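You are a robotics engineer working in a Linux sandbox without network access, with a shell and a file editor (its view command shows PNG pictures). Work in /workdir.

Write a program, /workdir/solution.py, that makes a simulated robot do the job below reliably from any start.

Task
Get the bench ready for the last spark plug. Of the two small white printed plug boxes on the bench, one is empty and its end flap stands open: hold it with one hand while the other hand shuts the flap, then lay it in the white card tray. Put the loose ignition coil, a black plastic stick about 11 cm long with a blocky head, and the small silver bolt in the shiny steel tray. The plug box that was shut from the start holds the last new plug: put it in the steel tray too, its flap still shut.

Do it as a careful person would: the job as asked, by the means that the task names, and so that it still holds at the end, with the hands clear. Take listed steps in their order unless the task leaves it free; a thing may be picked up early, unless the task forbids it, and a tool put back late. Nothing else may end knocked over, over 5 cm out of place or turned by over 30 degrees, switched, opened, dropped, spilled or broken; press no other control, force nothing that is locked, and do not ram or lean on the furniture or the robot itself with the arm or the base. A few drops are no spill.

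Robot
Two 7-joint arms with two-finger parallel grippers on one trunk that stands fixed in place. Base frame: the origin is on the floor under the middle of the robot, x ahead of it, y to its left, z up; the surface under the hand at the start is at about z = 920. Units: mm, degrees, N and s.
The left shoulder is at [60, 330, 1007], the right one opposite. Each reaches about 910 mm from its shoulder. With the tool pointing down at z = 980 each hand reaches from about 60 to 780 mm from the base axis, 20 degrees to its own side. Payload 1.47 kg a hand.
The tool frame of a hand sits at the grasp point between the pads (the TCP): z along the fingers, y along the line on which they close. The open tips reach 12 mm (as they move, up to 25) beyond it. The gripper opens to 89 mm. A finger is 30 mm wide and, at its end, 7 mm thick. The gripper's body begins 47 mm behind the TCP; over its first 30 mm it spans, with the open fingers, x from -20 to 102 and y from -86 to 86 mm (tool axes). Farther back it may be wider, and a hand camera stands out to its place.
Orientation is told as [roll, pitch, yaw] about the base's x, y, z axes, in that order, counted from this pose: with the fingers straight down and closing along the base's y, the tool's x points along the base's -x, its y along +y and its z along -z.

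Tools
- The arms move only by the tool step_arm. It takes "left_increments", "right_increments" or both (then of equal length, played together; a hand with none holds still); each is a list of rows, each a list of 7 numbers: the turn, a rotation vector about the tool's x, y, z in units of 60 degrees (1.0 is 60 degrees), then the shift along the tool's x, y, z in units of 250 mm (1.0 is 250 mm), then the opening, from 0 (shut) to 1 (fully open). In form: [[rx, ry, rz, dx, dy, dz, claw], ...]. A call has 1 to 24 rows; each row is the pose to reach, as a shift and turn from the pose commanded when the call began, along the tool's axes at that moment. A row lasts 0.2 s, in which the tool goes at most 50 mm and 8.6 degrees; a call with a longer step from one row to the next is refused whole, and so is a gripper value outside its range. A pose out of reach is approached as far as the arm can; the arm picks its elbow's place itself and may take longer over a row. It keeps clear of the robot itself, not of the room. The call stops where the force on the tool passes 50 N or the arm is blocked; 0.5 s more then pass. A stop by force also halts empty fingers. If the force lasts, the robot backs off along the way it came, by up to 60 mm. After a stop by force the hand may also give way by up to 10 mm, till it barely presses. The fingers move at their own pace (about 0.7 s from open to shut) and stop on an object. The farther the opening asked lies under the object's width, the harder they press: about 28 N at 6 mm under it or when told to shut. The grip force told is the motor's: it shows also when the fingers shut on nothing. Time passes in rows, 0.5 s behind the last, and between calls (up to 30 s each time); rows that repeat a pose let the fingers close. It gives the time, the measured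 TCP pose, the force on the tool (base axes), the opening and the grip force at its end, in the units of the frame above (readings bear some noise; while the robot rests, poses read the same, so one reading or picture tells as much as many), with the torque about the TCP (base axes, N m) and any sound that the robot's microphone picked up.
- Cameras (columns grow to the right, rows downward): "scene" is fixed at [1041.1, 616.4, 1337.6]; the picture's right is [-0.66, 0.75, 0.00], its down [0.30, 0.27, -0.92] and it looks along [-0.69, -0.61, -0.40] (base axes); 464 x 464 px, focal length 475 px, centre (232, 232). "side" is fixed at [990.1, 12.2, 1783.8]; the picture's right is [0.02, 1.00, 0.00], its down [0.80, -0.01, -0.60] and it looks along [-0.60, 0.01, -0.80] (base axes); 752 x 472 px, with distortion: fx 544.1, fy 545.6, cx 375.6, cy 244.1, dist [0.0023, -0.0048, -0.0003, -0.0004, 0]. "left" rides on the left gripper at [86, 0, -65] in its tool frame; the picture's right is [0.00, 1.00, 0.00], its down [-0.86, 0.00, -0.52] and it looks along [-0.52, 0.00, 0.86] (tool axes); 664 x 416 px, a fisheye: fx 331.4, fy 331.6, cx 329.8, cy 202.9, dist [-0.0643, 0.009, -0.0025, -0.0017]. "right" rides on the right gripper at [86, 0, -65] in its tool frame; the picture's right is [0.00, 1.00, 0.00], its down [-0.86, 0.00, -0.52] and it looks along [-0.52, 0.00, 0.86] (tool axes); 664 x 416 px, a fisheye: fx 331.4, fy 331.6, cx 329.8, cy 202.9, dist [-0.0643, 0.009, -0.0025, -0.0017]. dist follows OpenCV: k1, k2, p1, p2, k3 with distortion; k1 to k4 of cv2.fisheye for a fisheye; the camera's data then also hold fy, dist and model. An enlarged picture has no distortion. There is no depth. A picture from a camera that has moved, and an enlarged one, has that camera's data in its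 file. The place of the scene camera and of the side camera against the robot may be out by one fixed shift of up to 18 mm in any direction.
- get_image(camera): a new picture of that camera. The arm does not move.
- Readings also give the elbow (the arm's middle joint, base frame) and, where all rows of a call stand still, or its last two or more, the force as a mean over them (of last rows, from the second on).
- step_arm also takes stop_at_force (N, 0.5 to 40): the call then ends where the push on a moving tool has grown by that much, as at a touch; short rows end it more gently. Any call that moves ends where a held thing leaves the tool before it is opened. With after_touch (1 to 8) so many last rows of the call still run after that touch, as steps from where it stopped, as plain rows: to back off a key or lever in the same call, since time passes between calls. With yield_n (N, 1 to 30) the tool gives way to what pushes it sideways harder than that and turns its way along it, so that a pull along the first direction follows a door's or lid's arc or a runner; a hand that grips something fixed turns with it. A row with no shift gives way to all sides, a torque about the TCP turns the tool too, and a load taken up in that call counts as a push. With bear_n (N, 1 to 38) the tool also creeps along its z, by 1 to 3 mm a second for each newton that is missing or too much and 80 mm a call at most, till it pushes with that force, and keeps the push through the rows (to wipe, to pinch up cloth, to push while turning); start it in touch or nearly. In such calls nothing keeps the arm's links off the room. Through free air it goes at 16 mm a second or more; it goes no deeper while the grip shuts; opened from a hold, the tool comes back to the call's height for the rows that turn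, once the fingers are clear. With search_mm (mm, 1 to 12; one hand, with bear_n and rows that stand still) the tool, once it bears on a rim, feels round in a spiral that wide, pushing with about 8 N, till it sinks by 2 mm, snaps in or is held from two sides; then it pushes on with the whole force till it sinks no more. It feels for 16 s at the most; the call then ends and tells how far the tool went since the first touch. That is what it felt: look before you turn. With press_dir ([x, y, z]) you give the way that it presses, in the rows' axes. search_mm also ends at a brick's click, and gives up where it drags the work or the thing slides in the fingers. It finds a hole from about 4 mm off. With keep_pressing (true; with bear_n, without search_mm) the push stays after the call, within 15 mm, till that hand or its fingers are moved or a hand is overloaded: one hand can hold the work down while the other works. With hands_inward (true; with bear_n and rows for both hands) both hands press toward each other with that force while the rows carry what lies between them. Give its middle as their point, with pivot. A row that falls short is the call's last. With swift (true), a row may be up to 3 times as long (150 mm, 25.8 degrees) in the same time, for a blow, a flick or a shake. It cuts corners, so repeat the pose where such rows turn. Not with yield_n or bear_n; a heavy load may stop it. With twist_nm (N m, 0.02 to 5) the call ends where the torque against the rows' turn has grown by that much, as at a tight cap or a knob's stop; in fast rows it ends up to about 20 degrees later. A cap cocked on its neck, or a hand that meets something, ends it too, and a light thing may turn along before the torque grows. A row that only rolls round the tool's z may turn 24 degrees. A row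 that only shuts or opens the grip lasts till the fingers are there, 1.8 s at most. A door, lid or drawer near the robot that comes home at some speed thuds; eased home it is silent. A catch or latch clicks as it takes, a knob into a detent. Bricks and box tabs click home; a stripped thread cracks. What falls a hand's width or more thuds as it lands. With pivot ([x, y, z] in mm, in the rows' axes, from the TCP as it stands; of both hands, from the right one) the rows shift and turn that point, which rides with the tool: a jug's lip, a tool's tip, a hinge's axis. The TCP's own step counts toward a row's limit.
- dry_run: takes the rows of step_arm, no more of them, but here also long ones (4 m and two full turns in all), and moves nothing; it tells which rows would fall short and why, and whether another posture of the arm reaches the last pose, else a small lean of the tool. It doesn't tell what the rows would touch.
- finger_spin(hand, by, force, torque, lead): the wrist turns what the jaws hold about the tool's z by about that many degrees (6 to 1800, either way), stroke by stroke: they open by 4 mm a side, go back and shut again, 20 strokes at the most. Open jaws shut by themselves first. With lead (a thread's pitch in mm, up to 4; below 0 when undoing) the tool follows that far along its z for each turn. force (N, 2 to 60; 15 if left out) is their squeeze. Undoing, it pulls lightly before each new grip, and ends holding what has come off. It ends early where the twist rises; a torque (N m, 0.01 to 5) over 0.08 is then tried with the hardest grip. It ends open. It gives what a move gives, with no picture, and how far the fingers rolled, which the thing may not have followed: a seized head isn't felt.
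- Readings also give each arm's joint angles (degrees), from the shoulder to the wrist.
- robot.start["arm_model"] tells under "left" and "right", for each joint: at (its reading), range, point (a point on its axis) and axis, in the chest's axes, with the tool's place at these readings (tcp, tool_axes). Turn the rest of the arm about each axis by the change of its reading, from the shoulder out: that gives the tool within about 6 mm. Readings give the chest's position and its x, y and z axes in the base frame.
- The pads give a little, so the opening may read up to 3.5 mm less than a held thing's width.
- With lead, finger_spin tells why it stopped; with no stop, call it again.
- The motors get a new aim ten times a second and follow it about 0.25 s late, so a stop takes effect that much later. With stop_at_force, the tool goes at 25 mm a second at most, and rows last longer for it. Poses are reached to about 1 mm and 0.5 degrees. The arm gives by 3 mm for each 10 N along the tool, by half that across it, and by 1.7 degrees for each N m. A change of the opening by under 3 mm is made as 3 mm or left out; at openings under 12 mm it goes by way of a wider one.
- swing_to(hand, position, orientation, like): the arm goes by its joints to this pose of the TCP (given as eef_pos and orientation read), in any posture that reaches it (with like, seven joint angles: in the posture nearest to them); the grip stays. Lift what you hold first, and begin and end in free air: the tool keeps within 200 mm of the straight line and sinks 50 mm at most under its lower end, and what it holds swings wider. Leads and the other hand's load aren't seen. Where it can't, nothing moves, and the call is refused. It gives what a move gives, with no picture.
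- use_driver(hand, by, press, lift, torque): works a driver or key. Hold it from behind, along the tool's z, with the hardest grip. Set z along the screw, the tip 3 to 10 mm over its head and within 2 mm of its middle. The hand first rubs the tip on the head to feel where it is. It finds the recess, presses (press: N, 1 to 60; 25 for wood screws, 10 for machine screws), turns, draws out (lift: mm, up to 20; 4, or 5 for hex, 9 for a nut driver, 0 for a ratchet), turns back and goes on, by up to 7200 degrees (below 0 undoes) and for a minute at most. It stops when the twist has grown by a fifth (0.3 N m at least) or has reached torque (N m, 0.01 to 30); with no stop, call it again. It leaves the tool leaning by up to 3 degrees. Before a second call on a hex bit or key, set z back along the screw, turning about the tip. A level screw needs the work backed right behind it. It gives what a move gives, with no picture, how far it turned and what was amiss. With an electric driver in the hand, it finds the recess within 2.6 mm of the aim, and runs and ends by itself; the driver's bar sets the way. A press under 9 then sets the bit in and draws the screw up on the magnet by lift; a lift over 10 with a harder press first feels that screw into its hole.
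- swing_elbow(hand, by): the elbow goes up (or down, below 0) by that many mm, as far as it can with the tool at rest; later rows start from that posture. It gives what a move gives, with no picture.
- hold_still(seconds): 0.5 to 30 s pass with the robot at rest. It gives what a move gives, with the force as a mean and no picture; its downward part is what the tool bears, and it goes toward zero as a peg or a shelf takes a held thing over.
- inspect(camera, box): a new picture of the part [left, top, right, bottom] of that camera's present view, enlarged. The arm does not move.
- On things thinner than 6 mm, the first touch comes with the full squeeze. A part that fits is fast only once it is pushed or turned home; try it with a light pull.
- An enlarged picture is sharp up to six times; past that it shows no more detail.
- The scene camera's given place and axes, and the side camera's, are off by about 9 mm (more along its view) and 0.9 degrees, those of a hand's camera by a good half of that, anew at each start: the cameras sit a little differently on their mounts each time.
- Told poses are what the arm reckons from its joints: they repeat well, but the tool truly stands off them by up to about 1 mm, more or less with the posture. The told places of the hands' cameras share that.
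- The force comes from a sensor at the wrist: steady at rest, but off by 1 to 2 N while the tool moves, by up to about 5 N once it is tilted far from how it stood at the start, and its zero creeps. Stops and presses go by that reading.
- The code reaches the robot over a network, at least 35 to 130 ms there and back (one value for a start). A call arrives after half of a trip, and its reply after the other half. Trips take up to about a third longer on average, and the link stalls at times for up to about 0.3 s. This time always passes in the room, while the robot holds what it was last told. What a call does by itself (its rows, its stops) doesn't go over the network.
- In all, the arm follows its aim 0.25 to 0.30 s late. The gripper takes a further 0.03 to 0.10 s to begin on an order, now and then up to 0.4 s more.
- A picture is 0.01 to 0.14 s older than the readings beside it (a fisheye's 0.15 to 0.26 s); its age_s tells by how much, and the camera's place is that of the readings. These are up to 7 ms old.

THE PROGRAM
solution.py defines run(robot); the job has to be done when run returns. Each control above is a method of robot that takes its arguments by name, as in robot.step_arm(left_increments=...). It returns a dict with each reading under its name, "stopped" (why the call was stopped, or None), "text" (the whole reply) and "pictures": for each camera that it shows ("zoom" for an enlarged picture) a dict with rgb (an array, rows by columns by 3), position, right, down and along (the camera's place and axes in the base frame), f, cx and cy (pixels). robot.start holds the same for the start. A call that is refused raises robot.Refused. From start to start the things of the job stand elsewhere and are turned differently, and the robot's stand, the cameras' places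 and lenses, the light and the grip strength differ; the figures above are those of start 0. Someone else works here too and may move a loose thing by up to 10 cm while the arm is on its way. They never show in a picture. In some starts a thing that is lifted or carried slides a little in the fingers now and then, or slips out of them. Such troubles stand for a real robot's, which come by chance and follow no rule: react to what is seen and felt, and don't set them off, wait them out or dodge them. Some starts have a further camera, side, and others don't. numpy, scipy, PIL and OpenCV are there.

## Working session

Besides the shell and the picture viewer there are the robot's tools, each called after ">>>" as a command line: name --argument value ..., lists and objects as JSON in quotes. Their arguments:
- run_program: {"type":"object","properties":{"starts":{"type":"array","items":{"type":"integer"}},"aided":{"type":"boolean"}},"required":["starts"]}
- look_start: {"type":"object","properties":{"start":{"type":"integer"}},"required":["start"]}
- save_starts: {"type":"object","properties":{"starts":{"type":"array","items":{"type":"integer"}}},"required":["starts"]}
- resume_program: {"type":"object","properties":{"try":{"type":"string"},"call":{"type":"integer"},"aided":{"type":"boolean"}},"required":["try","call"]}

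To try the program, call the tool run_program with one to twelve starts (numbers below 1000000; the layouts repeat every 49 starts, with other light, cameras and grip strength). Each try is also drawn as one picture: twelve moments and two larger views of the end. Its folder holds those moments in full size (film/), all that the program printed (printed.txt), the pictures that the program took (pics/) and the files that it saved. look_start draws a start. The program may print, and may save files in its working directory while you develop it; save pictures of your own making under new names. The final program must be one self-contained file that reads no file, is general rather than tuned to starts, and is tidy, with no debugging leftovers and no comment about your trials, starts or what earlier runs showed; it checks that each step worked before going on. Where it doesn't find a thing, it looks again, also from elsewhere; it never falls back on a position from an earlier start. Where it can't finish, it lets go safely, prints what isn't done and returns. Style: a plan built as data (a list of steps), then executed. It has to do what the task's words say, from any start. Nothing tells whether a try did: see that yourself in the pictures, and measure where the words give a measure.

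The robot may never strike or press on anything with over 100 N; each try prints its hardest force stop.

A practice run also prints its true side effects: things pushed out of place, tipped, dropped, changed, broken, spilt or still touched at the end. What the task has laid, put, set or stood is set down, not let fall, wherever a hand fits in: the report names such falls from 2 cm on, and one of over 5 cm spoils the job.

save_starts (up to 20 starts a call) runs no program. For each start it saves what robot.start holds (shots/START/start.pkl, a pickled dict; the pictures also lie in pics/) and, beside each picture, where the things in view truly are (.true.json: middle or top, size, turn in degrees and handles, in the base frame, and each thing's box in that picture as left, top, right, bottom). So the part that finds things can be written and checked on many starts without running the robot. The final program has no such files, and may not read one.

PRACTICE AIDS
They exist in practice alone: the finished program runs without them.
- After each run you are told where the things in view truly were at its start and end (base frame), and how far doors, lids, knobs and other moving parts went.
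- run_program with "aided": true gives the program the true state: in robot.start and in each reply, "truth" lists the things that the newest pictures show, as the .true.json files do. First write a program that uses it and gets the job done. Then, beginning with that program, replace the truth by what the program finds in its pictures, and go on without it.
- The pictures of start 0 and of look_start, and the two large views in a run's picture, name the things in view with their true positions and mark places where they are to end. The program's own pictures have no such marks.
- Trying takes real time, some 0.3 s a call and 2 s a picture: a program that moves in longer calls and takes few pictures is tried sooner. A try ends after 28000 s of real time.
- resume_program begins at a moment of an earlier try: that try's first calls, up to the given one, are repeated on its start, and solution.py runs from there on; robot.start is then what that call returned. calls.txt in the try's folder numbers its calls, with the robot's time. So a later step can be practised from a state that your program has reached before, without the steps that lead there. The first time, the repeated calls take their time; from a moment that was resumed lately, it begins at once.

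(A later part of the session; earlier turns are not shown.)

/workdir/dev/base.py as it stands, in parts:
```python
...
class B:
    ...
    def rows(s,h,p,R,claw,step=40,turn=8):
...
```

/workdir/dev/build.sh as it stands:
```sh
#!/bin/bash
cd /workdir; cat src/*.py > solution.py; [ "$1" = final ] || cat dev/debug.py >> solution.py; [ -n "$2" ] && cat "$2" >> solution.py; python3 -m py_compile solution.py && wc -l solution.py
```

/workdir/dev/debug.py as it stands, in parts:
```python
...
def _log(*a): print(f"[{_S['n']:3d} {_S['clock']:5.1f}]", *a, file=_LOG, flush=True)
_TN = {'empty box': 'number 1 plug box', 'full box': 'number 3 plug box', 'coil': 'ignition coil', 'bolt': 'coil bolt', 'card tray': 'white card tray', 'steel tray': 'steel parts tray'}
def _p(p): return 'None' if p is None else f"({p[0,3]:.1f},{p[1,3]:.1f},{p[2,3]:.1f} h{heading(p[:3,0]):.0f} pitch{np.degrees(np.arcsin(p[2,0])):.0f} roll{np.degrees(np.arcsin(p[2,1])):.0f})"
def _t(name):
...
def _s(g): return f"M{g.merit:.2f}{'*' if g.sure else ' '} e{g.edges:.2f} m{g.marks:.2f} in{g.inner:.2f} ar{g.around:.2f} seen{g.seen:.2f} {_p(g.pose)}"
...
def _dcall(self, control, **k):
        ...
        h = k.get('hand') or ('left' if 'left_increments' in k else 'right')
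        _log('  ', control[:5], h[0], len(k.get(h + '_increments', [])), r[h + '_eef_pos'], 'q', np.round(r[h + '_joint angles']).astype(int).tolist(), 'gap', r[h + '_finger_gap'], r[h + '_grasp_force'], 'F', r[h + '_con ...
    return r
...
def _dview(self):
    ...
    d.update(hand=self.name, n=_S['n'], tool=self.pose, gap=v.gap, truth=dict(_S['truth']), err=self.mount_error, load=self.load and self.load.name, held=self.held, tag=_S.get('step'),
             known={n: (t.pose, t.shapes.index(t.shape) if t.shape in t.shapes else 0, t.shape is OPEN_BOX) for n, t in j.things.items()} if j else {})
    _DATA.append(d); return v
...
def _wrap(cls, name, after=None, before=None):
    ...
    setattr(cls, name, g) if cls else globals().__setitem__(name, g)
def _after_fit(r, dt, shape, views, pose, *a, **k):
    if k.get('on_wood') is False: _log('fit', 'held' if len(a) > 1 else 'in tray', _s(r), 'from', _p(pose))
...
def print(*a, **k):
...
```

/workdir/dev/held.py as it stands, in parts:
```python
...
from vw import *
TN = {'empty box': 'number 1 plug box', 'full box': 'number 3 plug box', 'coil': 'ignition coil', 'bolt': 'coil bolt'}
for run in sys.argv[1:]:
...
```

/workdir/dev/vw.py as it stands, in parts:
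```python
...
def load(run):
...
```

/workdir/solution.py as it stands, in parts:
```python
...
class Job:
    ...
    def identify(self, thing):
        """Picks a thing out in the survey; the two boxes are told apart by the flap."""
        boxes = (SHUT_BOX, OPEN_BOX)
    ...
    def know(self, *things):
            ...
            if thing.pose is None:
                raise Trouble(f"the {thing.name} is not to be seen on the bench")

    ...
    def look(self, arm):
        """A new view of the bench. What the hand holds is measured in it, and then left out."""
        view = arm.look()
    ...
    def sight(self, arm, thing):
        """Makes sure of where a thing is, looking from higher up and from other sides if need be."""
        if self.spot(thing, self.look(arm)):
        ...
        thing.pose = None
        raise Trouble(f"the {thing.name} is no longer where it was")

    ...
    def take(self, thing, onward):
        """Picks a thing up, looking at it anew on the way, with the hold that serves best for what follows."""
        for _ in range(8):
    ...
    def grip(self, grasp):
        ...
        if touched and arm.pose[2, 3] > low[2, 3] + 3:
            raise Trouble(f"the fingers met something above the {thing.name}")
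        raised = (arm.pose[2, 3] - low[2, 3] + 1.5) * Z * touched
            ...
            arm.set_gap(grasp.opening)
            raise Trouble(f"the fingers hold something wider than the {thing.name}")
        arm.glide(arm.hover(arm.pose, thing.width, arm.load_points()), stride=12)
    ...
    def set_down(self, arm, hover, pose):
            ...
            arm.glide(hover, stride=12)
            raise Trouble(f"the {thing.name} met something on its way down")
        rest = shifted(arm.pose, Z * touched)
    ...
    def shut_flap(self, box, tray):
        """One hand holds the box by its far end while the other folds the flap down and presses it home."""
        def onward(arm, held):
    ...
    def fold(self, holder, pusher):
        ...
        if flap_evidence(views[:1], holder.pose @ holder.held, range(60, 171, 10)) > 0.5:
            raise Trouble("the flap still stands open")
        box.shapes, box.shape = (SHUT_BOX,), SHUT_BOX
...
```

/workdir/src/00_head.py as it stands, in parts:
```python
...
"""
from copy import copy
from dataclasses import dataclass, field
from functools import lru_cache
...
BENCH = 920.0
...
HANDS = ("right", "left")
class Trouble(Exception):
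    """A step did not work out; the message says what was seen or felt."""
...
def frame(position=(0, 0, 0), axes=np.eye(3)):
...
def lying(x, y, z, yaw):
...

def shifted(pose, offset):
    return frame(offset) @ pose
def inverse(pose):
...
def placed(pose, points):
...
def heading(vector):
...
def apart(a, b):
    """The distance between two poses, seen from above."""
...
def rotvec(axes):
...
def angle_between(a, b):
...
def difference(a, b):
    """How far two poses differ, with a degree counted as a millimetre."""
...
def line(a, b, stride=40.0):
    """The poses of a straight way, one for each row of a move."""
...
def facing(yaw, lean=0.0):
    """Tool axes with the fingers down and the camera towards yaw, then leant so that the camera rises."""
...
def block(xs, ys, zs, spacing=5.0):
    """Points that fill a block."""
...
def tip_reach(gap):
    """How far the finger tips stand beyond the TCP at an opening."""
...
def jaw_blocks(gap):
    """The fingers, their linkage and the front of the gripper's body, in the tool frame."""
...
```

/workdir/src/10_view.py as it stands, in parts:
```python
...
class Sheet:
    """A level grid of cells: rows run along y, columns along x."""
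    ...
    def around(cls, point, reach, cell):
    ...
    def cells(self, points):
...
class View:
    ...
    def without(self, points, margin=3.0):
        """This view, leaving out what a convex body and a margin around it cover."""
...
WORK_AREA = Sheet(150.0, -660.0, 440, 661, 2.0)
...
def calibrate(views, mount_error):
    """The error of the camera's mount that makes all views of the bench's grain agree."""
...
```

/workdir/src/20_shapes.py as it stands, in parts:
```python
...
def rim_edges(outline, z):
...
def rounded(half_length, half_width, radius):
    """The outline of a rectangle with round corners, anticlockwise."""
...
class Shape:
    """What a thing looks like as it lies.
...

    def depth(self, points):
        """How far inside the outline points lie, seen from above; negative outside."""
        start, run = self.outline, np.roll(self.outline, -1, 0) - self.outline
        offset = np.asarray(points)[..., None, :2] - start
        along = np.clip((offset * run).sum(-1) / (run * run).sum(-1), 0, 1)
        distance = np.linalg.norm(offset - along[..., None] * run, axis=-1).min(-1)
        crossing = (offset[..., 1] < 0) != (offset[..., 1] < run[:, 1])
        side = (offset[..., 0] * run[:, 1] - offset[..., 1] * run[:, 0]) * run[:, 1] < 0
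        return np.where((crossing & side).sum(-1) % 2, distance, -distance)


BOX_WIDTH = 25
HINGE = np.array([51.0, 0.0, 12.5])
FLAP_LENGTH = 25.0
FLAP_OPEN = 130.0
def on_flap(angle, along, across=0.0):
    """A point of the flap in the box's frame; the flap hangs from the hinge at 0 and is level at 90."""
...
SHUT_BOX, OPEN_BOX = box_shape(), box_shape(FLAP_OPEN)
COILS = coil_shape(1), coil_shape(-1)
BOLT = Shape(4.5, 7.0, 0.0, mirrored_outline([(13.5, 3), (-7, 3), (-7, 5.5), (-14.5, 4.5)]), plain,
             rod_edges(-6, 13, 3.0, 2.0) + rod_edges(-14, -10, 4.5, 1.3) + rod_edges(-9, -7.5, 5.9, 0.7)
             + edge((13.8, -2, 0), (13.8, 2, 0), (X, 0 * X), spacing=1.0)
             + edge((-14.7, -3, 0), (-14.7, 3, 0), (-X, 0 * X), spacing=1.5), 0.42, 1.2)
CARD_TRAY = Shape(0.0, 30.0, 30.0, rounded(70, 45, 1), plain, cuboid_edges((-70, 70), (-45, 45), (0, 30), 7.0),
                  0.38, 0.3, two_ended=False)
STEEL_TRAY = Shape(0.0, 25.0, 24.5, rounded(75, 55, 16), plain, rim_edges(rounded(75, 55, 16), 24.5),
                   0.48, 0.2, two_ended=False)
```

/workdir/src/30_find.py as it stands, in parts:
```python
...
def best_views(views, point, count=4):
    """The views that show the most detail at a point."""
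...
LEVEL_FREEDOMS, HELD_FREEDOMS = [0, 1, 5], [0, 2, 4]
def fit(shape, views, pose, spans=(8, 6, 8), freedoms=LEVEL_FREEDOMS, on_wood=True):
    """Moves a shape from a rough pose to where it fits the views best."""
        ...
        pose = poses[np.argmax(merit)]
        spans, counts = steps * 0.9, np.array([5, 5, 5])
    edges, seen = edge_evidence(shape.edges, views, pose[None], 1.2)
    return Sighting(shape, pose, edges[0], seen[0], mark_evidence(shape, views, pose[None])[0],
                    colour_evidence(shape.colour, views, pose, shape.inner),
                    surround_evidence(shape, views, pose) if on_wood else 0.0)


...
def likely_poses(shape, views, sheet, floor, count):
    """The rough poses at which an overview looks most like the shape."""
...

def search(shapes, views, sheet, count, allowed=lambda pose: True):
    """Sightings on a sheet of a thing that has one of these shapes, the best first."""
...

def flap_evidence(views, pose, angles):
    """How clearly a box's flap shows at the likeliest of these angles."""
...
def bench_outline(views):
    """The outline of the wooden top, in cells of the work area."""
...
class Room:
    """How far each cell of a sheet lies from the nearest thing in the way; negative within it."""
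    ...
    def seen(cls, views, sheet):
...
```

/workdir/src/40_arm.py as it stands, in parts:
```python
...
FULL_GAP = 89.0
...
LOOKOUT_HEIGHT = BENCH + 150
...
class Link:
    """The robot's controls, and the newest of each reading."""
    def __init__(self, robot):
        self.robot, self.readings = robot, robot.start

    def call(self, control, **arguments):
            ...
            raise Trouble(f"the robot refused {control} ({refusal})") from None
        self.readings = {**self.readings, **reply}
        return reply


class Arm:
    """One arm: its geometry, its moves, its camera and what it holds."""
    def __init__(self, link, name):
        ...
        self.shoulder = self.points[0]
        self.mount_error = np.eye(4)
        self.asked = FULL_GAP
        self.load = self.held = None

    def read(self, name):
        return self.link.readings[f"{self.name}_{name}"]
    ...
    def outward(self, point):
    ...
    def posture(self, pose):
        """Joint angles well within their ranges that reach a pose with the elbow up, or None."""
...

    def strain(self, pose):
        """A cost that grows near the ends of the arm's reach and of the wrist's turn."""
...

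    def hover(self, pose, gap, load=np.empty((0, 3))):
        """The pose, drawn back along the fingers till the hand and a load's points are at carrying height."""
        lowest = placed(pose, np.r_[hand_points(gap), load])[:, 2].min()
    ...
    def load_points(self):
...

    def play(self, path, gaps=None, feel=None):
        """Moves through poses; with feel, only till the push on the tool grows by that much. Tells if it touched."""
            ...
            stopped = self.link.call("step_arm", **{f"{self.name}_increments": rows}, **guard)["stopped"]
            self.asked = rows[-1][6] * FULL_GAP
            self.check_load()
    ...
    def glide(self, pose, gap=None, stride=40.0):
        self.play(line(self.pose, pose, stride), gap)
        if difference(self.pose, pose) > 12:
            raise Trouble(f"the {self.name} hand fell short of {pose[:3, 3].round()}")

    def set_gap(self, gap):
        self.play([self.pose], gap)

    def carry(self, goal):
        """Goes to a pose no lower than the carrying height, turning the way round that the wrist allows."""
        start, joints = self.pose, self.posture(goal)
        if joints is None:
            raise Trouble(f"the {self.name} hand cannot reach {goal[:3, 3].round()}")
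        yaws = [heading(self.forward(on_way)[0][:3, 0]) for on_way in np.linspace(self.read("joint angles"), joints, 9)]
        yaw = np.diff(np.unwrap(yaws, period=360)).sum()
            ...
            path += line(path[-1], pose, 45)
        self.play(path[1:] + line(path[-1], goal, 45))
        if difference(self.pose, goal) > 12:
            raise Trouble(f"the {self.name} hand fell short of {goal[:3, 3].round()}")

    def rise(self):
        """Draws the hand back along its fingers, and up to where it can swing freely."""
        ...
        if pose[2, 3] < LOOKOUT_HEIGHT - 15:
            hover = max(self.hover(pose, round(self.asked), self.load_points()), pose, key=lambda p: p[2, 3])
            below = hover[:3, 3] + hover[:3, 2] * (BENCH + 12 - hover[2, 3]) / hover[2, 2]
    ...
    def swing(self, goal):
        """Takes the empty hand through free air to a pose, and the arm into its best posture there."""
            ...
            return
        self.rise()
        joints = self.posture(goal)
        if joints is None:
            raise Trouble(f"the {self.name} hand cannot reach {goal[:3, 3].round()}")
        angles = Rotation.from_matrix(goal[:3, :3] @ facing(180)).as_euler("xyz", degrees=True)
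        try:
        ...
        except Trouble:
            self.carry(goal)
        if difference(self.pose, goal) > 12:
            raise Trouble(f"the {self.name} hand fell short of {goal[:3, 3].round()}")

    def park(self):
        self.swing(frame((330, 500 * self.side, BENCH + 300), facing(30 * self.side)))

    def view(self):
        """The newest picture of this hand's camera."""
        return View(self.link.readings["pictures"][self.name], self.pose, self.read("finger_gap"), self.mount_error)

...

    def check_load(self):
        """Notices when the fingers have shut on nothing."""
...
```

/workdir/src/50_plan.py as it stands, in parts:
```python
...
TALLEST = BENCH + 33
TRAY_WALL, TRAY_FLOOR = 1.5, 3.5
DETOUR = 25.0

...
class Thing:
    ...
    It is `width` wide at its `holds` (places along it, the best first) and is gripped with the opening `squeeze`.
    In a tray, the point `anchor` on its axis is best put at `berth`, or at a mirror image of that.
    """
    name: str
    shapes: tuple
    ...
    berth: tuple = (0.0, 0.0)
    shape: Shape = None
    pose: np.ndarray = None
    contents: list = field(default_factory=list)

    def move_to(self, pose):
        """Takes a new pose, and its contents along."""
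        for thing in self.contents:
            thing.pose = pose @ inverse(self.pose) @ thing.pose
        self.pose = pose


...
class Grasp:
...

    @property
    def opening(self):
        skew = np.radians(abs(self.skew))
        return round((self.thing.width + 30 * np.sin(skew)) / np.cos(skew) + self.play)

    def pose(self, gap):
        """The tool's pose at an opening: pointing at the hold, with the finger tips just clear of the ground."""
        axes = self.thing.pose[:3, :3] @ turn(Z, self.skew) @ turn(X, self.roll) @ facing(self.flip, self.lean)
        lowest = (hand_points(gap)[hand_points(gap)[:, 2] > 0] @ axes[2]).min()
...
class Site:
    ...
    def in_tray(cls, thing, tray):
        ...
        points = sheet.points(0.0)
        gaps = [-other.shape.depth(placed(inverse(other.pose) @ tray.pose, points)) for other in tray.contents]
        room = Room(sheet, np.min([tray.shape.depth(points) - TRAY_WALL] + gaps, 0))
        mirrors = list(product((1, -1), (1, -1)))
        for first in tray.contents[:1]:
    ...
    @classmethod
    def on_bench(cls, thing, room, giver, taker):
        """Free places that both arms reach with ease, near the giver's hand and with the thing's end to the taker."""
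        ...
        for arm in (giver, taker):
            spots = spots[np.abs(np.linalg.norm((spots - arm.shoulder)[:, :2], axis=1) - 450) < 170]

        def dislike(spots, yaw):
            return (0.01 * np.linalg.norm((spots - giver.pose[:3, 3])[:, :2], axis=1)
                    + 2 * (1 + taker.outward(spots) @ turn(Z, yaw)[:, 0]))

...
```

```bash
cd /workdir; cp -r src /tmp/src_014; python3 - <<'E'
def sub(p, old, new):
    s=open(p).read(); assert s.count(old)==1, (p, old, s.count(old)); open(p,'w').write(s.replace(old,new))
sub('src/00_head.py','from copy import copy\n','from collections import Counter\nfrom copy import copy\n')
sub('src/00_head.py','''def shifted(pose''','''def levelled(pose, z):
    return lying(*pose[:2, 3], z, heading(pose[:3, 0]))


def shifted(pose''')
sub('src/20_shapes.py','''STEEL_TRAY = Shape(0.0, 25.0, 24.5, rounded(75, 55, 16), plain, rim_edges(rounded(75, 55, 16), 24.5),
                   0.48, 0.2, two_ended=False)''','''STEEL_TRAY = Shape(0.0, 25.0, 24.5, rounded(74.5, 54.5, 16), plain,
                   rim_edges(rounded(74.5, 54.5, 16), 24.5) + rim_edges(rounded(72, 52, 13.5), 24.5),
                   0.48, 0.2, two_ended=False)''')
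sub('src/30_find.py','''    @property
    def merit(self):
        return self.edges + 0.25 * self.marks - 0.5 * (1 - self.inner) - self.shape.wary * self.around
''','''    @property
    def match(self):
        return self.edges + 0.25 * self.marks

    @property
    def merit(self):
        return self.match - 0.5 * (1 - self.inner) - self.shape.wary * self.around
''')
sub('src/30_find.py','''        spans, counts = steps * 0.9, np.array([5, 5, 5])
    edges, seen''','''        spans, counts = steps * 0.9, np.array([5, 5, 5])
    return judge(shape, views, pose, on_wood)


def judge(shape, views, pose, on_wood=True):
    edges, seen''')
s=open('src/30_find.py').read()
old=s[s.index('def search(shapes'):s.index('def flap_evidence')]
sub('src/30_find.py',old,'''def search(shapes, views, sheet, count, allowed, floor=BENCH):
    """Sightings on a sheet of a thing that has one of these shapes, the best first."""
    sightings = []
    for rough in [pose for pose in likely_poses(shapes[0], views, sheet, floor, 3 * count) if allowed(pose)][:count]:
        near = best_views(views, rough[:3, 3])
        turns = (0, 180) if shapes[0].two_ended else (0,)
        spans = (22, 4, 6) if shapes[0] in (SHUT_BOX, OPEN_BOX) else (8, 6, 8)
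        fits = [fit(shape, near, rough @ lying(0, 0, 0, yaw), spans, on_wood=floor == BENCH)
                for shape, yaw in product(shapes, turns) if near]
        sightings += sorted(fits, key=lambda sighting: -sighting.merit)[:1]
    return sorted(sightings, key=lambda sighting: -sighting.merit)


''')
# arm
sub('src/40_arm.py','''        self.robot, self.readings = robot, robot.start
''','''        self.robot, self.readings, self.clicks = robot, robot.start, 0
''')
sub('src/40_arm.py','''        self.readings = {**self.readings, **reply}
''','''        self.readings = {**self.readings, **reply}
        self.clicks += "click" in str(reply.get("heard"))
''')
sub('src/40_arm.py','self.load = self.held = None\n\n    def read','self.load = self.held = self.released = None\n\n    def read')
sub('src/40_arm.py','''    def hover(self, pose, gap, load=np.empty((0, 3))):
        """The pose, drawn back along the fingers till the hand and a load's points are at carrying height."""''','''    @staticmethod
    def hover(pose, gap, load=np.empty((0, 3))):
        """The pose, drawn back along the fingers till the hand and a load's points are at carrying height."""''')
sub('src/40_arm.py','''    def play(self, path''','''    def above(self, pose):
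        """Where the hand, as it is now, hovers over a pose."""
        return self.hover(pose, self.load.width if self.load else round(self.asked), self.load_points())

    def play(self, path''')
sub('src/40_arm.py','''        self.play(line(self.pose, pose, stride), gap)
        if difference(self.pose, pose) > 12:
            raise Trouble(f"the {self.name} hand fell short of {pose[:3, 3].round()}")

    def set_gap(self, gap):
        self.play([self.pose], gap)
''','''        self.play(line(self.pose, pose, stride), gap)
        self.check_arrival(pose)

    def set_gap(self, gap):
        if gap != self.asked:
            self.play([self.pose], gap)
''')
sub('src/40_arm.py','self.asked = rows[-1][6] * FULL_GAP','self.asked = float(gaps[first + len(rows) - 1])')
sub('src/40_arm.py','''        start, joints = self.pose, self.posture(goal)
        if joints is None:
            raise Trouble(f"the {self.name} hand cannot reach {goal[:3, 3].round()}")
''','''        if difference(self.pose, goal) < 25:
            return self.glide(goal)
        start, joints = self.pose, self.required_posture(goal)
''')
sub('src/40_arm.py','''        self.play(path[1:] + line(path[-1], goal, 45))
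        if difference(self.pose, goal) > 12:
            raise Trouble(f"the {self.name} hand fell short of {goal[:3, 3].round()}")
''','''        self.play(path[1:] + line(path[-1], goal, 45))
        self.check_arrival(goal)
''')
sub('src/40_arm.py','''hover = max(self.hover(pose, round(self.asked), self.load_points()), pose, key=lambda p: p[2, 3])''','''hover = max(self.above(pose), pose, key=lambda p: p[2, 3])''')
sub('src/40_arm.py','''        self.rise()
        joints = self.posture(goal)
        if joints is None:
            raise Trouble(f"the {self.name} hand cannot reach {goal[:3, 3].round()}")
''','''        self.rise()
        joints = self.required_posture(goal)
''')
sub('src/40_arm.py','''            self.carry(goal)
        if difference(self.pose, goal) > 12:
            raise Trouble(f"the {self.name} hand fell short of {goal[:3, 3].round()}")

    def park(self):
        self.swing(frame((330, 500 * self.side, BENCH + 300), facing(30 * self.side)))
''','''            self.carry(goal)
        self.check_arrival(goal)

    def park(self):
        self.swing(self.rest)
''')
sub('src/40_arm.py','''        self.mount_error = np.eye(4)
''','''        self.rest = frame((330, 500 * self.side, BENCH + 300), facing(30 * self.side))
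        self.mount_error = np.eye(4)
''')
sub('src/40_arm.py','''    def strain(self, pose):''','''    def required_posture(self, pose):
        joints = self.posture(pose)
        if joints is None:
            raise Trouble(f"the {self.name} hand cannot reach {pose[:3, 3].round()}")
        return joints

    def strain(self, pose):''')
s=open('src/40_arm.py').read()
sub('src/40_arm.py',s[s.index('    def check_load(self):'):],'''    def check_arrival(self, goal):
        if difference(self.pose, goal) > 12:
            raise Trouble(f"the {self.name} hand fell short of {goal[:3, 3].round()}")

    def check_load(self):
        """Notices when the fingers have shut on nothing."""
        if self.load and self.read("finger_gap") < self.asked + 1.5:
            self.let_go()
            raise Trouble(f"the {self.released.name} is not between the fingers")

    def let_go(self):
        """Notes that the load should now lie under where it was held."""
        self.load.pose = levelled(self.pose @ self.held, BENCH + self.load.shape.rest)
        self.released, self.load, self.held = self.load, None, None


''')
# plan
sub('src/50_plan.py','TRAY_WALL, TRAY_FLOOR = 1.5, 3.5\n','TRAY_FLOOR = 3.5\n')
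sub('src/50_plan.py','''    In a tray, the point `anchor` on its axis is best put at `berth`, or at a mirror image of that.
''','''    In a tray, the point `anchor` on its axis is best put at `berth`, or at a mirror image of that.
    A tray's floor ends `wall` inside its outline.
''')
sub('src/50_plan.py','''    shape: Shape = None
''','''    wall: float = 0.0
    shape: Shape = None
''')
sub('src/50_plan.py','''    def move_to(self, pose):
        """Takes a new pose, and its contents along."""
        for thing in self.contents:
            thing.pose = pose @ inverse(self.pose) @ thing.pose
        self.pose = pose
''','''    def depth(self, points):
        """How far inside its outline points of the base frame lie."""
        return self.shape.depth(placed(inverse(self.pose), points))

    @property
    def body(self):
        return placed(self.pose, self.shape.body)

    def floor_room(self, points, but=None):
        """How far points lie from a tray's walls and from the things in it."""
        return np.min([self.depth(points) - self.wall]
                      + [-thing.depth(points) for thing in self.contents if thing is not but], 0)
''')
sub('src/50_plan.py','''        gaps = [-other.shape.depth(placed(inverse(other.pose) @ tray.pose, points)) for other in tray.contents]
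        room = Room(sheet, np.min([tray.shape.depth(points) - TRAY_WALL] + gaps, 0))
''','''        room = Room(sheet, tray.floor_room(placed(tray.pose, points), thing))
''')
sub('src/50_plan.py','''    def on_bench(cls, thing, room, giver, taker):''','''    def on_bench(cls, thing, room, giver, taker, shunned):''')
sub('src/50_plan.py','''- 450) < 170]

''','''- 450) < 170]
        for pose in shunned:
            spots = spots[np.linalg.norm((spots - pose[:3, 3])[:, :2], axis=1) > 80]

''')
E
cat > src/60_job.py <<'E'
# ---------------------------------------------------------------- what is known of the bench

SURVEY = [((540, 300), 90, 0), ((400, 220), 0, 28), ((660, 220), 0, 30), ((520, 170), -100, 0)]
WANDER = 130.0


class Bench:
    """The things of the job, where they lie, and the views that show the room between them."""

    def __init__(self, arms):
        self.arms = arms
        self.things = {thing.name: thing for thing in (
            Thing("steel tray", (STEEL_TRAY,), wall=3.5),
            Thing("card tray", (CARD_TRAY,), wall=2.0),
            Thing("empty box", (OPEN_BOX,), BOX_WIDTH, 20, (-28, -35, -20, -8, 5, 20)),
            Thing("full box", (SHUT_BOX,), BOX_WIDTH, 19, (0, 10, -10, 20, -20, 30, -30), 0, (16, 21)),
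            Thing("coil", COILS, 21, 14, (3, 10, 18, 28), -30, (-47, -24)),
            Thing("bolt", (BOLT,), 12, 0, (-4, -12, 2), 0, (-52, 29)))}
        self.survey_views, self.later_views, self.outline = [], [], None
        self.disproved = []

    def lying_things(self):
        loads = [arm.load for arm in self.arms]
        return [thing for thing in self.things.values() if thing.pose is not None and thing not in loads]

    def trays_near(self, thing, pose, distance=0.0):
        return [tray for tray in self.lying_things()
                if tray.wall and not thing.wall and tray.depth(pose[:3, 3]) > -distance]

    def may_lie(self, thing, pose, tray=None):
        """Whether a place is on the bench, within reach and not that of another thing, but for a tray."""
        point = pose[:3, 3]
        return (cv2.pointPolygonTest(self.outline, WORK_AREA.cells(point).tolist(), True) > 5
                and min(np.linalg.norm(arm.shoulder - point) for arm in self.arms) < 920
                and (tray is None or tray.depth(point) > -10)
                and all(other.depth(point) < -3 for other in self.lying_things()
                        if other not in (thing, tray, *thing.contents)))

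    def take_survey(self, views):
        self.survey_views, self.later_views, self.outline = views, [], bench_outline(views)
        for thing in self.things.values():
            if thing.pose is None:
                self.identify(thing)

    def identify(self, thing):
        """Picks a thing out in the survey; the two boxes are told apart by the flap."""
        def allowed(pose):
            return self.may_lie(thing, pose) and all(apart(pose, p) > 15 for t, p in self.disproved if t is thing)

        is_box = thing.shapes[0] in (SHUT_BOX, OPEN_BOX)
        sightings = search((SHUT_BOX, OPEN_BOX) if is_box else thing.shapes, self.survey_views, WORK_AREA, 5, allowed)
        for sighting in sorted(sightings, key=lambda s: 0.0002 * np.linalg.norm(s.pose[:2, 3]) - s.merit):
            if is_box:
                views = best_views(self.survey_views, sighting.pose[:3, 3])
                sighting.shape = OPEN_BOX if flap_evidence(views, sighting.pose, [FLAP_OPEN]) > 0.5 else SHUT_BOX
            if sighting.sure and sighting.shape in thing.shapes:
                return self.note(thing, sighting)

    def spot(self, thing, view):
        """Finds a thing in a view: where it was, else on the wood or in a tray near there. Tells whether it did."""
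        in_tray = bool(self.trays_near(thing, thing.pose))
        expected = levelled(thing.pose, BENCH + TRAY_FLOOR * in_tray + thing.shape.rest)
        still = fit(thing.shape, [view], expected, (6, 6, 7), on_wood=not in_tray)
        sheet = Sheet.around(expected[:3, 3], WANDER + thing.shape.reach, 2.0 if thing.shape.reach > 30 else 1.2)
        sightings = search(thing.shapes, [view], sheet, 2, lambda pose: self.may_lie(thing, pose))
        if in_tray or not any(sighting.sure for sighting in sightings + [still]):
            for tray in self.trays_near(thing, expected, 60):
                sightings += search(thing.shapes, [view], Sheet.around(tray.pose[:3, 3], 130, 1.5), 3,
                                    lambda pose: self.may_lie(thing, pose, tray), BENCH + TRAY_FLOOR)
        scores = [(s.match - 0.0005 * apart(s.pose, expected), s) for s in sightings if s.sure]
        if still.seen > 0.3 and (still.sure or still.match > (0.35 if in_tray else 0.6)):
            scores.append((still.match + (0.12 if in_tray else 0.03), still))
        if scores:
            self.note(thing, max(scores, key=lambda score: score[0])[1])
        return bool(scores)

    def note(self, thing, sighting):
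        """Takes a sighting for a thing's place. A tray takes its contents along; a thing may be in a tray."""
        pose = sighting.pose
        if thing.wall and thing.pose is not None:
            pose = pose @ lying(0, 0, 0, 180 * (angle_between(pose, thing.pose) > 90))
            for content in thing.contents:
                content.pose = pose @ inverse(thing.pose) @ content.pose
        thing.shape, thing.pose = sighting.shape, pose
        self.unlist(thing)
        for tray in self.trays_near(thing, pose):
            if tray.depth(thing.body).min() > -3:
                tray.contents.append(thing)

    def unlist(self, thing):
        for tray in self.things.values():
            tray.contents = [content for content in tray.contents if content is not thing]

    def forget(self, thing):
        self.disproved = self.disproved[-3:] + [(thing, thing.pose)] * (not thing.wall)
        self.unlist(thing)
        thing.pose, thing.contents = None, []

    def room(self, sheet, thing):
        """The free room on the bench and in the trays, but for one thing."""
        views = self.survey_views + self.later_views[-2:]
        if thing in self.lying_things():
            views = [view.without(thing.body, 6.0) for view in views]
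        room, points = Room.seen(views, sheet), sheet.points(BENCH)
        for other in self.lying_things():
            near = np.linalg.norm(points - other.pose[:3, 3], axis=-1) < other.shape.reach + 40
            if other is not thing and near.any():
                depth = other.depth(points[near])
                within = other.floor_room(points[near], thing) if other in self.trays_near(thing, thing.pose) else -depth
                room.distances[near] = np.where(depth > 0, within, np.minimum(room.distances[near], -depth))
        return room


# ---------------------------------------------------------------- the skills

class Job:
    """The skills that the plan calls on, and the goals that they reach."""

    def __init__(self, robot):
        self.link = Link(robot)
        self.right, self.left = self.arms = [Arm(self.link, name) for name in HANDS]
        self.bench = Bench(self.arms)
        self.first_views = {arm: [arm.view()] for arm in self.arms}
        self.surveys, self.reviewed = 0, False

    def other(self, arm):
        return self.left if arm is self.right else self.right

    def nearest_arm(self, thing):
        return min(self.arms, key=lambda arm: np.linalg.norm(arm.shoulder - thing.pose[:3, 3]))

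    def holder(self, thing):
        return next((arm for arm in self.arms if arm.load is thing), None)

    # ------------------------------------------------------------ looking

    def visit(self, arm, pose):
        """Takes an empty hand, wide open, to a pose in free air, with the other arm out of its way."""
        self.other(arm).park()
        arm.rise()
        arm.set_gap(FULL_GAP)
        arm.swing(pose)

    def survey(self):
        """Looks over the whole bench with both hands, each time from other places, and finds what is missing."""
        self.recover()
        views, offset = [], 30 * np.array([np.sin(2 * self.surveys), np.sin(3 * self.surveys)])
        self.surveys += 1
        for arm in (self.left, self.right):
            own = []
            for place, yaw, lean in SURVEY:
                pose = frame((*(place + offset) * (1, arm.side), BENCH + 300), facing(yaw * arm.side, lean))
                if arm.posture(pose) is not None:
                    self.visit(arm, pose)
                    own.append(arm.look())
            if arm in self.first_views:
                arm.mount_error = calibrate(own + self.first_views.pop(arm), arm.mount_error)
            views += own
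        self.bench.take_survey(views)

    def know(self, *things):
        for thing in things:
            if thing.pose is None:
                self.survey()
            if thing.pose is None:
                raise Trouble(f"the {thing.name} is not to be seen on the bench")

    def look(self, arm):
        """A new view of the bench. What the hand holds is measured in it, and then left out."""
        view = arm.look()
        if arm.load:
            self.measure_hold(arm, view, 0.2)
            return view.without(placed(arm.pose, arm.load_points()), 5.0)
        if arm.pose[2, 3] > LOOKOUT_HEIGHT - 20:
            self.bench.later_views = self.bench.later_views[-1:] + [view]
        return view

    def measure_hold(self, arm, view, margin):
        """Corrects the pose of a load between the fingers, if a view shows by a clear margin that it has slid."""
        shape, pose = arm.load.shape, arm.pose @ arm.held
        sighting = fit(shape, [view], pose, (14, 8, 15), HELD_FREEDOMS, on_wood=False)
        if shape in (SHUT_BOX, OPEN_BOX) and sighting.sure and sighting.match > judge(shape, [view], pose, False).match + margin:
            arm.held = inverse(arm.pose) @ sighting.pose

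    def sight(self, arm, thing):
        """Makes sure of where a thing is, looking from higher up and from other sides if need be."""
        point = thing.pose[:3, 3]
        for height, yaw in ((None, 0), (220, 0), (260, 70), (260, -70)):
            if height:
                pose = arm.lookout(point, facing(heading(arm.outward(point)) + yaw), BENCH + height)
                arm.carry(pose) if arm.load else self.visit(arm, pose)
            view = self.look(arm)
            for tray in self.bench.trays_near(thing, thing.pose):
                self.bench.spot(tray, view)
            if self.bench.spot(thing, view):
                return view
        self.bench.forget(thing)
        raise Trouble(f"the {thing.name} is no longer where it was")

    def confirm(self, arm, thing):
        """Takes a last look at a thing before the hand goes down."""
        before = thing.pose
        self.sight(arm, thing)
        if difference(before, thing.pose) > 20:
            raise Trouble(f"the {thing.name} is no longer where it was")

    def follow_up(self, arm):
        """Raises an empty hand, and sees where what it last held has come to lie."""
        thing, arm.released = arm.released, None
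        arm.rise()
        if thing:
            arm.set_gap(FULL_GAP)
            self.sight(arm, thing)

    # ------------------------------------------------------------ taking and laying

    def approach(self, thing, onward):
        """Chooses a grasp, and brings its hand to where it looks down on the thing."""
        grasp = best_grasp(self.arms, thing, self.bench.room(Sheet.around(thing.pose[:3, 3], 150, 1.5), thing), onward)
        arm = grasp.arm
        lookout = arm.lookout(placed(thing.pose, grasp.along * X), grasp.hover()[:3, :3])
        if difference(arm.pose, lookout) > 40 or arm.asked < FULL_GAP:
            self.visit(arm, lookout)
        return grasp

    def take(self, thing, onward):
        """Picks a thing up, looking at it anew on the way, with the hold that serves best for what follows."""
        self.sight(self.approach(thing, onward).arm, thing)
        grasp = self.approach(thing, onward)
        grasp.arm.glide(grasp.hover(), grasp.opening)
        self.confirm(grasp.arm, thing)
        grasp.arm.set_gap(grasp.opening)
        self.grip(grasp)
        return grasp.arm

    def grip(self, grasp):
        arm, thing, hover, low = grasp.arm, grasp.thing, grasp.hover(), grasp.pose(grasp.opening)
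        if difference(arm.pose, hover) > 6:
            arm.carry(hover)
        touched = arm.play(line(arm.pose, hover, 4) + line(hover, low, 4.5), feel=7)
        if touched and arm.pose[2, 3] > low[2, 3] + 3:
            raise Trouble(f"the fingers met something above the {thing.name}")
        raised = (arm.pose[2, 3] - low[2, 3] + 1.5) * Z * touched
        gaps = np.arange(thing.width + 2, grasp.opening - 2, 4)[::-1].tolist()
        arm.play([shifted(grasp.pose(gap), raised) for gap in gaps], gaps)
        arm.set_gap(thing.squeeze)
        self.bench.unlist(thing)
        self.reviewed = False
        arm.load, arm.held = thing, grasp.held()
        arm.check_load()
        if arm.read("finger_gap") > thing.width + 8:
            arm.let_go()
            arm.set_gap(grasp.opening)
            raise Trouble(f"the fingers hold something wider than the {thing.name}")
        arm.glide(arm.above(arm.pose), stride=12)

    def set_down(self, arm, pose, leeway=16.0):
        """Lowers the load till it touches, at most the leeway too high; lets it go and sees where it lies."""
        thing, hover, near, beyond = arm.load, arm.above(pose), shifted(pose, 8 * Z), shifted(pose, -9 * Z)
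        if difference(arm.pose, hover) > 3:
            arm.carry(hover)
        touched = arm.play(line(arm.pose, near, 3.5) + line(near, beyond, 1.4), feel=4)
        if arm.pose[2, 3] > pose[2, 3] + leeway:
            arm.glide(hover, stride=12)
            raise Trouble(f"the {thing.name} met something on its way down")
        rest = shifted(arm.pose, 0.5 * Z * touched)
        arm.let_go()
        arm.play([rest] * 3, thing.width + RELEASE_PLAY)
        arm.glide(hover, stride=10)
        self.follow_up(arm)

    def put_aside(self, arm, taker):
        """Lays the load on a free part of the bench, from where an arm can take it anew; failing that, straight down."""
        thing, shunned = arm.load, []
        self.other(arm).park()
        for _ in range(3):
            cost, pose = Site.on_bench(thing, self.bench.room(WORK_AREA, thing), arm, taker, shunned).best(arm, arm.held)
            if cost == np.inf:
                break
            shunned.append(pose @ arm.held)
            try:
                return self.set_down(arm, pose)
            except Trouble:
                if not arm.load:
                    raise
        lowest = placed(arm.pose, arm.load_points())[:, 2].min()
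        self.set_down(arm, shifted(arm.pose, (BENCH - lowest) * Z), np.inf)

    def recover(self, *kept):
        """Lays down what the hands should not hold, and brings empty hands up into free air."""
        for arm in self.arms:
            if not arm.load:
                self.follow_up(arm)
        for arm in self.arms:
            if arm.load and arm.load not in kept:
                self.put_aside(arm, arm)

    # ------------------------------------------------------------ the steps of the plan

    def put(self, thing, tray):
        """Puts a thing in a tray, or on the bench nearer to it if no one hold reaches both."""
        self.know(thing, tray)
        site = Site.in_tray(thing, tray)
        arm = self.holder(thing) or self.take(thing, lambda arm, held: site.best(arm, held)[0])
        cost, pose = site.best(arm, arm.held)
        if cost > DETOUR:
            return self.put_aside(arm, self.nearest_arm(tray))
        self.other(arm).park()
        place = inverse(tray.pose) @ pose @ arm.held
        arm.carry(arm.above(pose))
        self.confirm(arm, tray)
        self.set_down(arm, tray.pose @ place @ inverse(arm.held))

    def shut_flap(self, box, tray):
        """One hand holds the box by its far end while the other folds the flap down and presses it home."""
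        def onward(arm, held):
            return arm.strain(flap_work_pose(arm, held)) + site.best(arm, held)[0] if frees_flap(held) else np.inf

        self.know(box, tray)
        site = Site.in_tray(box, tray)
        holder = self.holder(box) or self.take(box, onward)
        pusher, work = self.other(holder), flap_work_pose(holder, holder.held)
        if not frees_flap(holder.held) or holder.posture(work) is None:
            return self.put_aside(holder, holder)
        pusher.park()
        holder.carry(work)
        pusher.set_gap(0)
        pusher.swing(flap_watch_pose(holder))
        self.measure_hold(holder, self.watch(holder, pusher), 0.0)
        clicks = self.link.clicks
        self.fold(holder, pusher)
        evidence = flap_evidence([self.watch(holder, pusher)], holder.pose @ holder.held, range(30, 171, 10))
        pusher.park()
        if evidence > (0.65 if self.link.clicks > clicks else 0.4):
            raise Trouble("the flap still stands open")
        box.shapes, box.shape = (SHUT_BOX,), SHUT_BOX

    def watch(self, holder, pusher):
        """The pusher's view of the held box, without the hand that holds it."""
        view = pusher.look()
        holder.check_load()
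        for spans in jaw_blocks(BOX_WIDTH):
            view = view.without(placed(holder.pose, block(*spans, 15)), 1.0)
        return view

    def fold(self, holder, pusher):
        """Sweeps the shut finger tips round the hinge, presses the flap home and backs off."""
        box, watch_pose = holder.pose @ holder.held, pusher.pose
        arc = [box @ finger_edge_at(on_flap(angle, 17)) for angle in range(170, 19, -15)]
        ready = box @ finger_edge_at(HINGE + (15, 0, 40))
        pusher.glide(ready)
        holder.check_load()
        try:
            if not pusher.play(line(pusher.pose, arc[0], 5) + arc[1:], feel=8):
                pusher.play(line(pusher.pose, box @ finger_edge_at(HINGE - (6, 0, 17)), 1.2), feel=5)
        finally:
            back = shifted(pusher.pose, 25 * box[:3, 0])
            clear = box @ finger_edge_at(HINGE + (45, 0, 45))
            pusher.play(line(pusher.pose, back, 10) + line(back, clear) + line(clear, watch_pose))

    def review(self, *trays):
        """Looks into the trays once more; what has got out of one is noted where it lies."""
        self.know(*trays)
        for tray in trays:
            arm = self.nearest_arm(tray)
            self.visit(arm, arm.lookout(tray.pose[:3, 3], facing(heading(arm.outward(tray.pose[:3, 3])) + 90 * arm.side)))
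            view = self.sight(arm, tray)
            for thing in list(tray.contents):
                self.bench.spot(thing, view)
        self.reviewed = True

    def clear_hands(self):
        for arm in self.arms:
            arm.park()

    # ------------------------------------------------------------ their goals

    def has_surveyed(self):
        return self.bench.outline is not None

    def flap_is_shut(self, box, _tray):
        return box.shape is SHUT_BOX

    def lies_in(self, thing, tray):
        return thing in tray.contents

    def has_reviewed(self, *_trays):
        return self.reviewed

    def hands_are_clear(self):
        return all(not arm.load and difference(arm.pose, arm.rest) < 12 for arm in self.arms)


E
cat > src/70_run.py <<'E'
# ---------------------------------------------------------------- the plan

@dataclass(frozen=True)
class Step:
    """A skill, the goal that it is to reach, and the things that both concern."""
    words: str
    skill: callable
    goal: callable
    names: tuple = ()

    def things(self, job):
        return [job.bench.things[name] for name in self.names]

    def is_done(self, job):
        return self.goal(job, *self.things(job))

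    def attempt(self, job):
        try:
            job.recover(*self.things(job))
            if not self.is_done(job):
                self.skill(job, *self.things(job))
        except (Trouble, ValueError, LookupError, cv2.error) as trouble:
            print(f"Trying to {self.words}: {trouble}.")


PLAN = [
    Step("look over the bench", Job.survey, Job.has_surveyed),
    Step("shut the flap of the empty box", Job.shut_flap, Job.flap_is_shut, ("empty box", "card tray")),
    Step("lay the empty box in the card tray", Job.put, Job.lies_in, ("empty box", "card tray")),
    Step("put the coil in the steel tray", Job.put, Job.lies_in, ("coil", "steel tray")),
    Step("put the bolt in the steel tray", Job.put, Job.lies_in, ("bolt", "steel tray")),
    Step("put the full box in the steel tray", Job.put, Job.lies_in, ("full box", "steel tray")),
    Step("look into the trays once more", Job.review, Job.has_reviewed, ("steel tray", "card tray")),
    Step("take the hands clear", Job.clear_hands, Job.hands_are_clear),
]
ATTEMPTS = 8


def run(robot):
    """Always works at the first step whose goal is not reached, so a step that comes undone is done again."""
    job, attempts = Job(robot), Counter()
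    while step := next((step for step in PLAN if attempts[step] < ATTEMPTS and not step.is_done(job)), None):
        attempts[step] += 1
        step.attempt(job)
    undone = [step.words for step in PLAN if not step.is_done(job)]
    print("Not done: " + "; ".join(undone) + "." if undone else "The bench is ready.")
E
cat >> src/50_plan.py <<'E'
def finger_edge_at(point, yaw=0.0, lean=-30.0):
    """The pose, in a box's frame, that has the edge of the shut finger tips at a point."""
    return frame(point, facing(yaw, lean)) @ frame((15, 0, -tip_reach(0)))


def flap_watch_pose(holder):
    """Where the other hand's camera sees the flap end of a held box from the side."""
    return holder.pose @ holder.held @ finger_edge_at(HINGE + (40, 20 * holder.side, 45), 60 * holder.side, -20)


E
tail -32 src/50_plan.py | head -22; grep -n "heard\|sound" -i runs/014_start32/printed.txt | head -3
```

```text
        best, least = None, np.inf
        for cost, pose in sorted(options, key=lambda option: option[0]):
            hover = arm.hover(pose, gap, placed(held, self.thing.shape.body))
            cost += min(0.03 * angle_between(arm.pose, hover), 1.5) if arm.load else 0
            if cost < least and (cost := cost + 2 * arm.strain(hover)) < least:
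                best, least = pose, cost
        return least, best


def flap_work_pose(arm, held):
    """Where an arm holds a box for the other hand to shut its flap: midway, with the flap end raised a little."""
    pose = lying(470, 35 * arm.side, 0, -90 * arm.side) @ frame(axes=turn(Y, -15)) @ inverse(held)
    lowest = placed(pose, np.r_[hand_points(BOX_WIDTH), placed(held, SHUT_BOX.body)])[:, 2].min()
    return shifted(pose, (CARRY_HEIGHT - lowest) * Z)


def frees_flap(held):
    """Whether a hold keeps the hand and its camera well away from a box's flap end."""
    hand = placed(inverse(held), hand_points(BOX_WIDTH))
    return held[0, 0] < 0 and (hand[:, 0] - 0.3 * hand[:, 2]).max() < 24
```

```bash
cd /workdir; python3 - <<'E'
def sub(p, old, new):
    s=open(p).read(); assert s.count(old)==1, (p, old, s.count(old)); open(p,'w').write(s.replace(old,new))
sub('src/60_job.py','''        cost, pose = site.best(arm, arm.held)
        if cost > DETOUR''','''        cost, pose = Site.in_tray(thing, tray).best(arm, arm.held)
        if cost > DETOUR''')
s=open('dev/debug.py').read()
s=s[:s.index("def _after_fit")]
s=s.replace("j.things.items()","j.bench.things.items()")
s=s.replace("""        _log('  ', control[:5]""","""        if 'short' in r['text']: _log('TEXT', [l for l in r['text'].split('\\n') if 'short' in l][0][:300])
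        _log('  ', control[:5]""").replace("'STOP ' + str(r['stopped'])","'STOP ' + str(r['stopped'])[11:70]")
s+='''def _held(r, dt, j, arm, view, margin):
    t = _S['truth'].get(_TN[arm.load.name]); p = arm.pose @ _sp['held']
    g = fit(arm.load.shape, [view], p, (14, 8, 15), HELD_FREEDOMS, on_wood=False)
    _log('held', arm.load.name, f'nominal {judge(arm.load.shape, [view], p, False).match:.2f}', _p(p), f'fit {g.match:.2f}', _s(g), 'TAKEN' if _sp['held'] is not arm.held else '', _t(arm.load.name))
_sp = {'s': []}
_wrap(Job, 'measure_hold', _held, lambda j, arm, *a: _sp.update(held=arm.held))
_wrap(None, 'search', lambda r, dt, *a, **k: _sp['s'].append([round(float(g.merit), 2) for g in r]))
_wrap(Bench, 'note', before=lambda b, t, g: _sp.update(g=_s(g)))
def _clear(*a): _sp.update(s=[], g='NOT SEEN')
_wrap(Bench, 'identify', lambda r, dt, j, t: _log('identify', t.name, _sp['g'], _t(t.name), _sp['s'], f'{dt:.1f}s'), _clear)
_wrap(Bench, 'spot', lambda r, dt, j, t, v: _log('spot', t.name, _sp['g'], _t(t.name), _sp['s'], [c.name for c in t.contents] or '', f'{dt:.1f}s'), _clear)
_wrap(None, 'best_grasp', lambda g, dt, arms, t, room, on: _log('grasp', t.name, g.arm.name, 'along', g.along, 'flip', g.flip, 'lean', g.lean, 'roll', g.roll, 'skew', g.skew, 'open', g.opening, f'crowd {g.crowding(room):.1f} onward {on(g.arm, g.held()):.1f} {dt:.1f}s'))
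_wrap(Job, 'set_down', before=lambda j, arm, pose, *a: _log('set_down', arm.load.name, 'tool', _p(pose), 'thing', _p(pose @ arm.held)))
_wrap(Job, 'put_aside', before=lambda j, arm, *a: _log('ASIDE', arm.load.name))
_wrap(None, 'flap_evidence', lambda r, dt, *a: _log(f'flap {r:.2f}', [(t['now'], t['pivot']) for k, t in _S['truth'].items() if 'flap' in k][-2:]))
_wrap(None, 'calibrate', lambda r, dt, *a: _log('mount', r[:3, 3], rotvec(r[:3, :3]), f'{dt:.1f}s'))
def _before_step(step, job): _S['job'] = job; _S['step'] = step.words; _log('=====', step.words)
_wrap(Step, 'attempt', before=_before_step)
_tr = Trouble.__init__
_print = print
def print(*a, **k):
    if 'file' not in k:
        _log('PRINT', *a)
        import sys
        if sys.exc_info()[0] not in (None, Trouble): _log(_tb.format_exc())
    _print(*a, **k)
_run = run
def run(robot):
    try: _run(robot)
    except Exception: _log(_tb.format_exc()); raise
    finally: _pickle.dump(_DATA, open('views.pkl', 'wb'))
'''
open('dev/debug.py','w').write(s.replace("_tr = Trouble.__init__\n",""))
E
sed -n 25,60p dev/plantest.py; head -12 dev/ev.py; dev/build.sh
```

```text
        t,tray=job.things[n],job.things[tr]; o=n[:5]+':'
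        for leg in range(4):
            site=Site.in_tray(t,tray)
            on=(lambda a,h: a.strain(flap_work_pose(a,h))+site.best(a,h)[0] if frees_flap(h) else np.inf) if n=='empty box' else (lambda a,h: site.best(a,h)[0])
            room=room_truth(job,T,Sheet.around(t.pose[:3,3],150,1.5),t)
            try: g=best_grasp(job.arms,t,room,on)
            except Trouble as e: o+=' FAIL'; break
            h=g.held(); c=on(g.arm,h)
            o+=f" {g.arm.name[0]}{g.along}"+''.join(f'{k}{v}' for k,v in(('L',g.lean),('R',g.roll),('S',g.skew),('p',16-g.play),('!',round(g.crowding(room)))) if v)+f'({c:.0f})'
            if c<2*DETOUR:
                t.pose=site.best(g.arm,h)[1]@h; tray.contents.append(t)
                if s<3: o+=str(placed(inverse(tray.pose),t.pose[:3,3])[:2].round())
                break
            c,p=Site.on_bench(t,room_truth(job,T,WORK_AREA,t),g.arm,job.nearest_arm((t if n=='empty box' else tray).pose[:3,3])).best(g.arm,h)
            if p is None: o+=' NOSPOT'; break
            t.pose=p@h; o+=f' >{c:.0f}>'
        out.append(o.ljust(34 if 'box' in n else 18))
    print(*out,f'{time.time()-t0:.0f}s',flush=True)
exec(open('/workdir/dev/lab.py').read())
np.set_printoptions(precision=2)
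def tpose(T,n):
    t=T[n]; c=np.array(t['centre'],float)
    if n=='ignition coil': return lying(*c,98)@frame((0,9.7,0))
    if n=='coil bolt': return lying(*c,35)
    return lying(*c,t['yaw'])
NAMES=['number 1 plug box','number 3 plug box','ignition coil','coil bolt','white card tray','steel parts tray']
def ident(T,p):
    n=min(NAMES,key=lambda n:apart(tpose(T,n),p)); d=inverse(tpose(T,n))@p
    return f"{n[:12]:12s} {d[0,3]:5.1f} {d[1,3]:5.1f} {heading(d[:,0]):6.1f}" if apart(tpose(T,n),p)<30 else f"? {p[0,3]:4.0f} {p[1,3]:4.0f}".ljust(31)
def show(g): return f"M{g.merit:5.2f}{chr(42) if g.sure else chr(32)} e{g.edges:.2f} m{g.marks:5.2f} in{g.inner:.2f} ar{g.around:.2f} seen{g.seen:.2f}"
1655 solution.py
```

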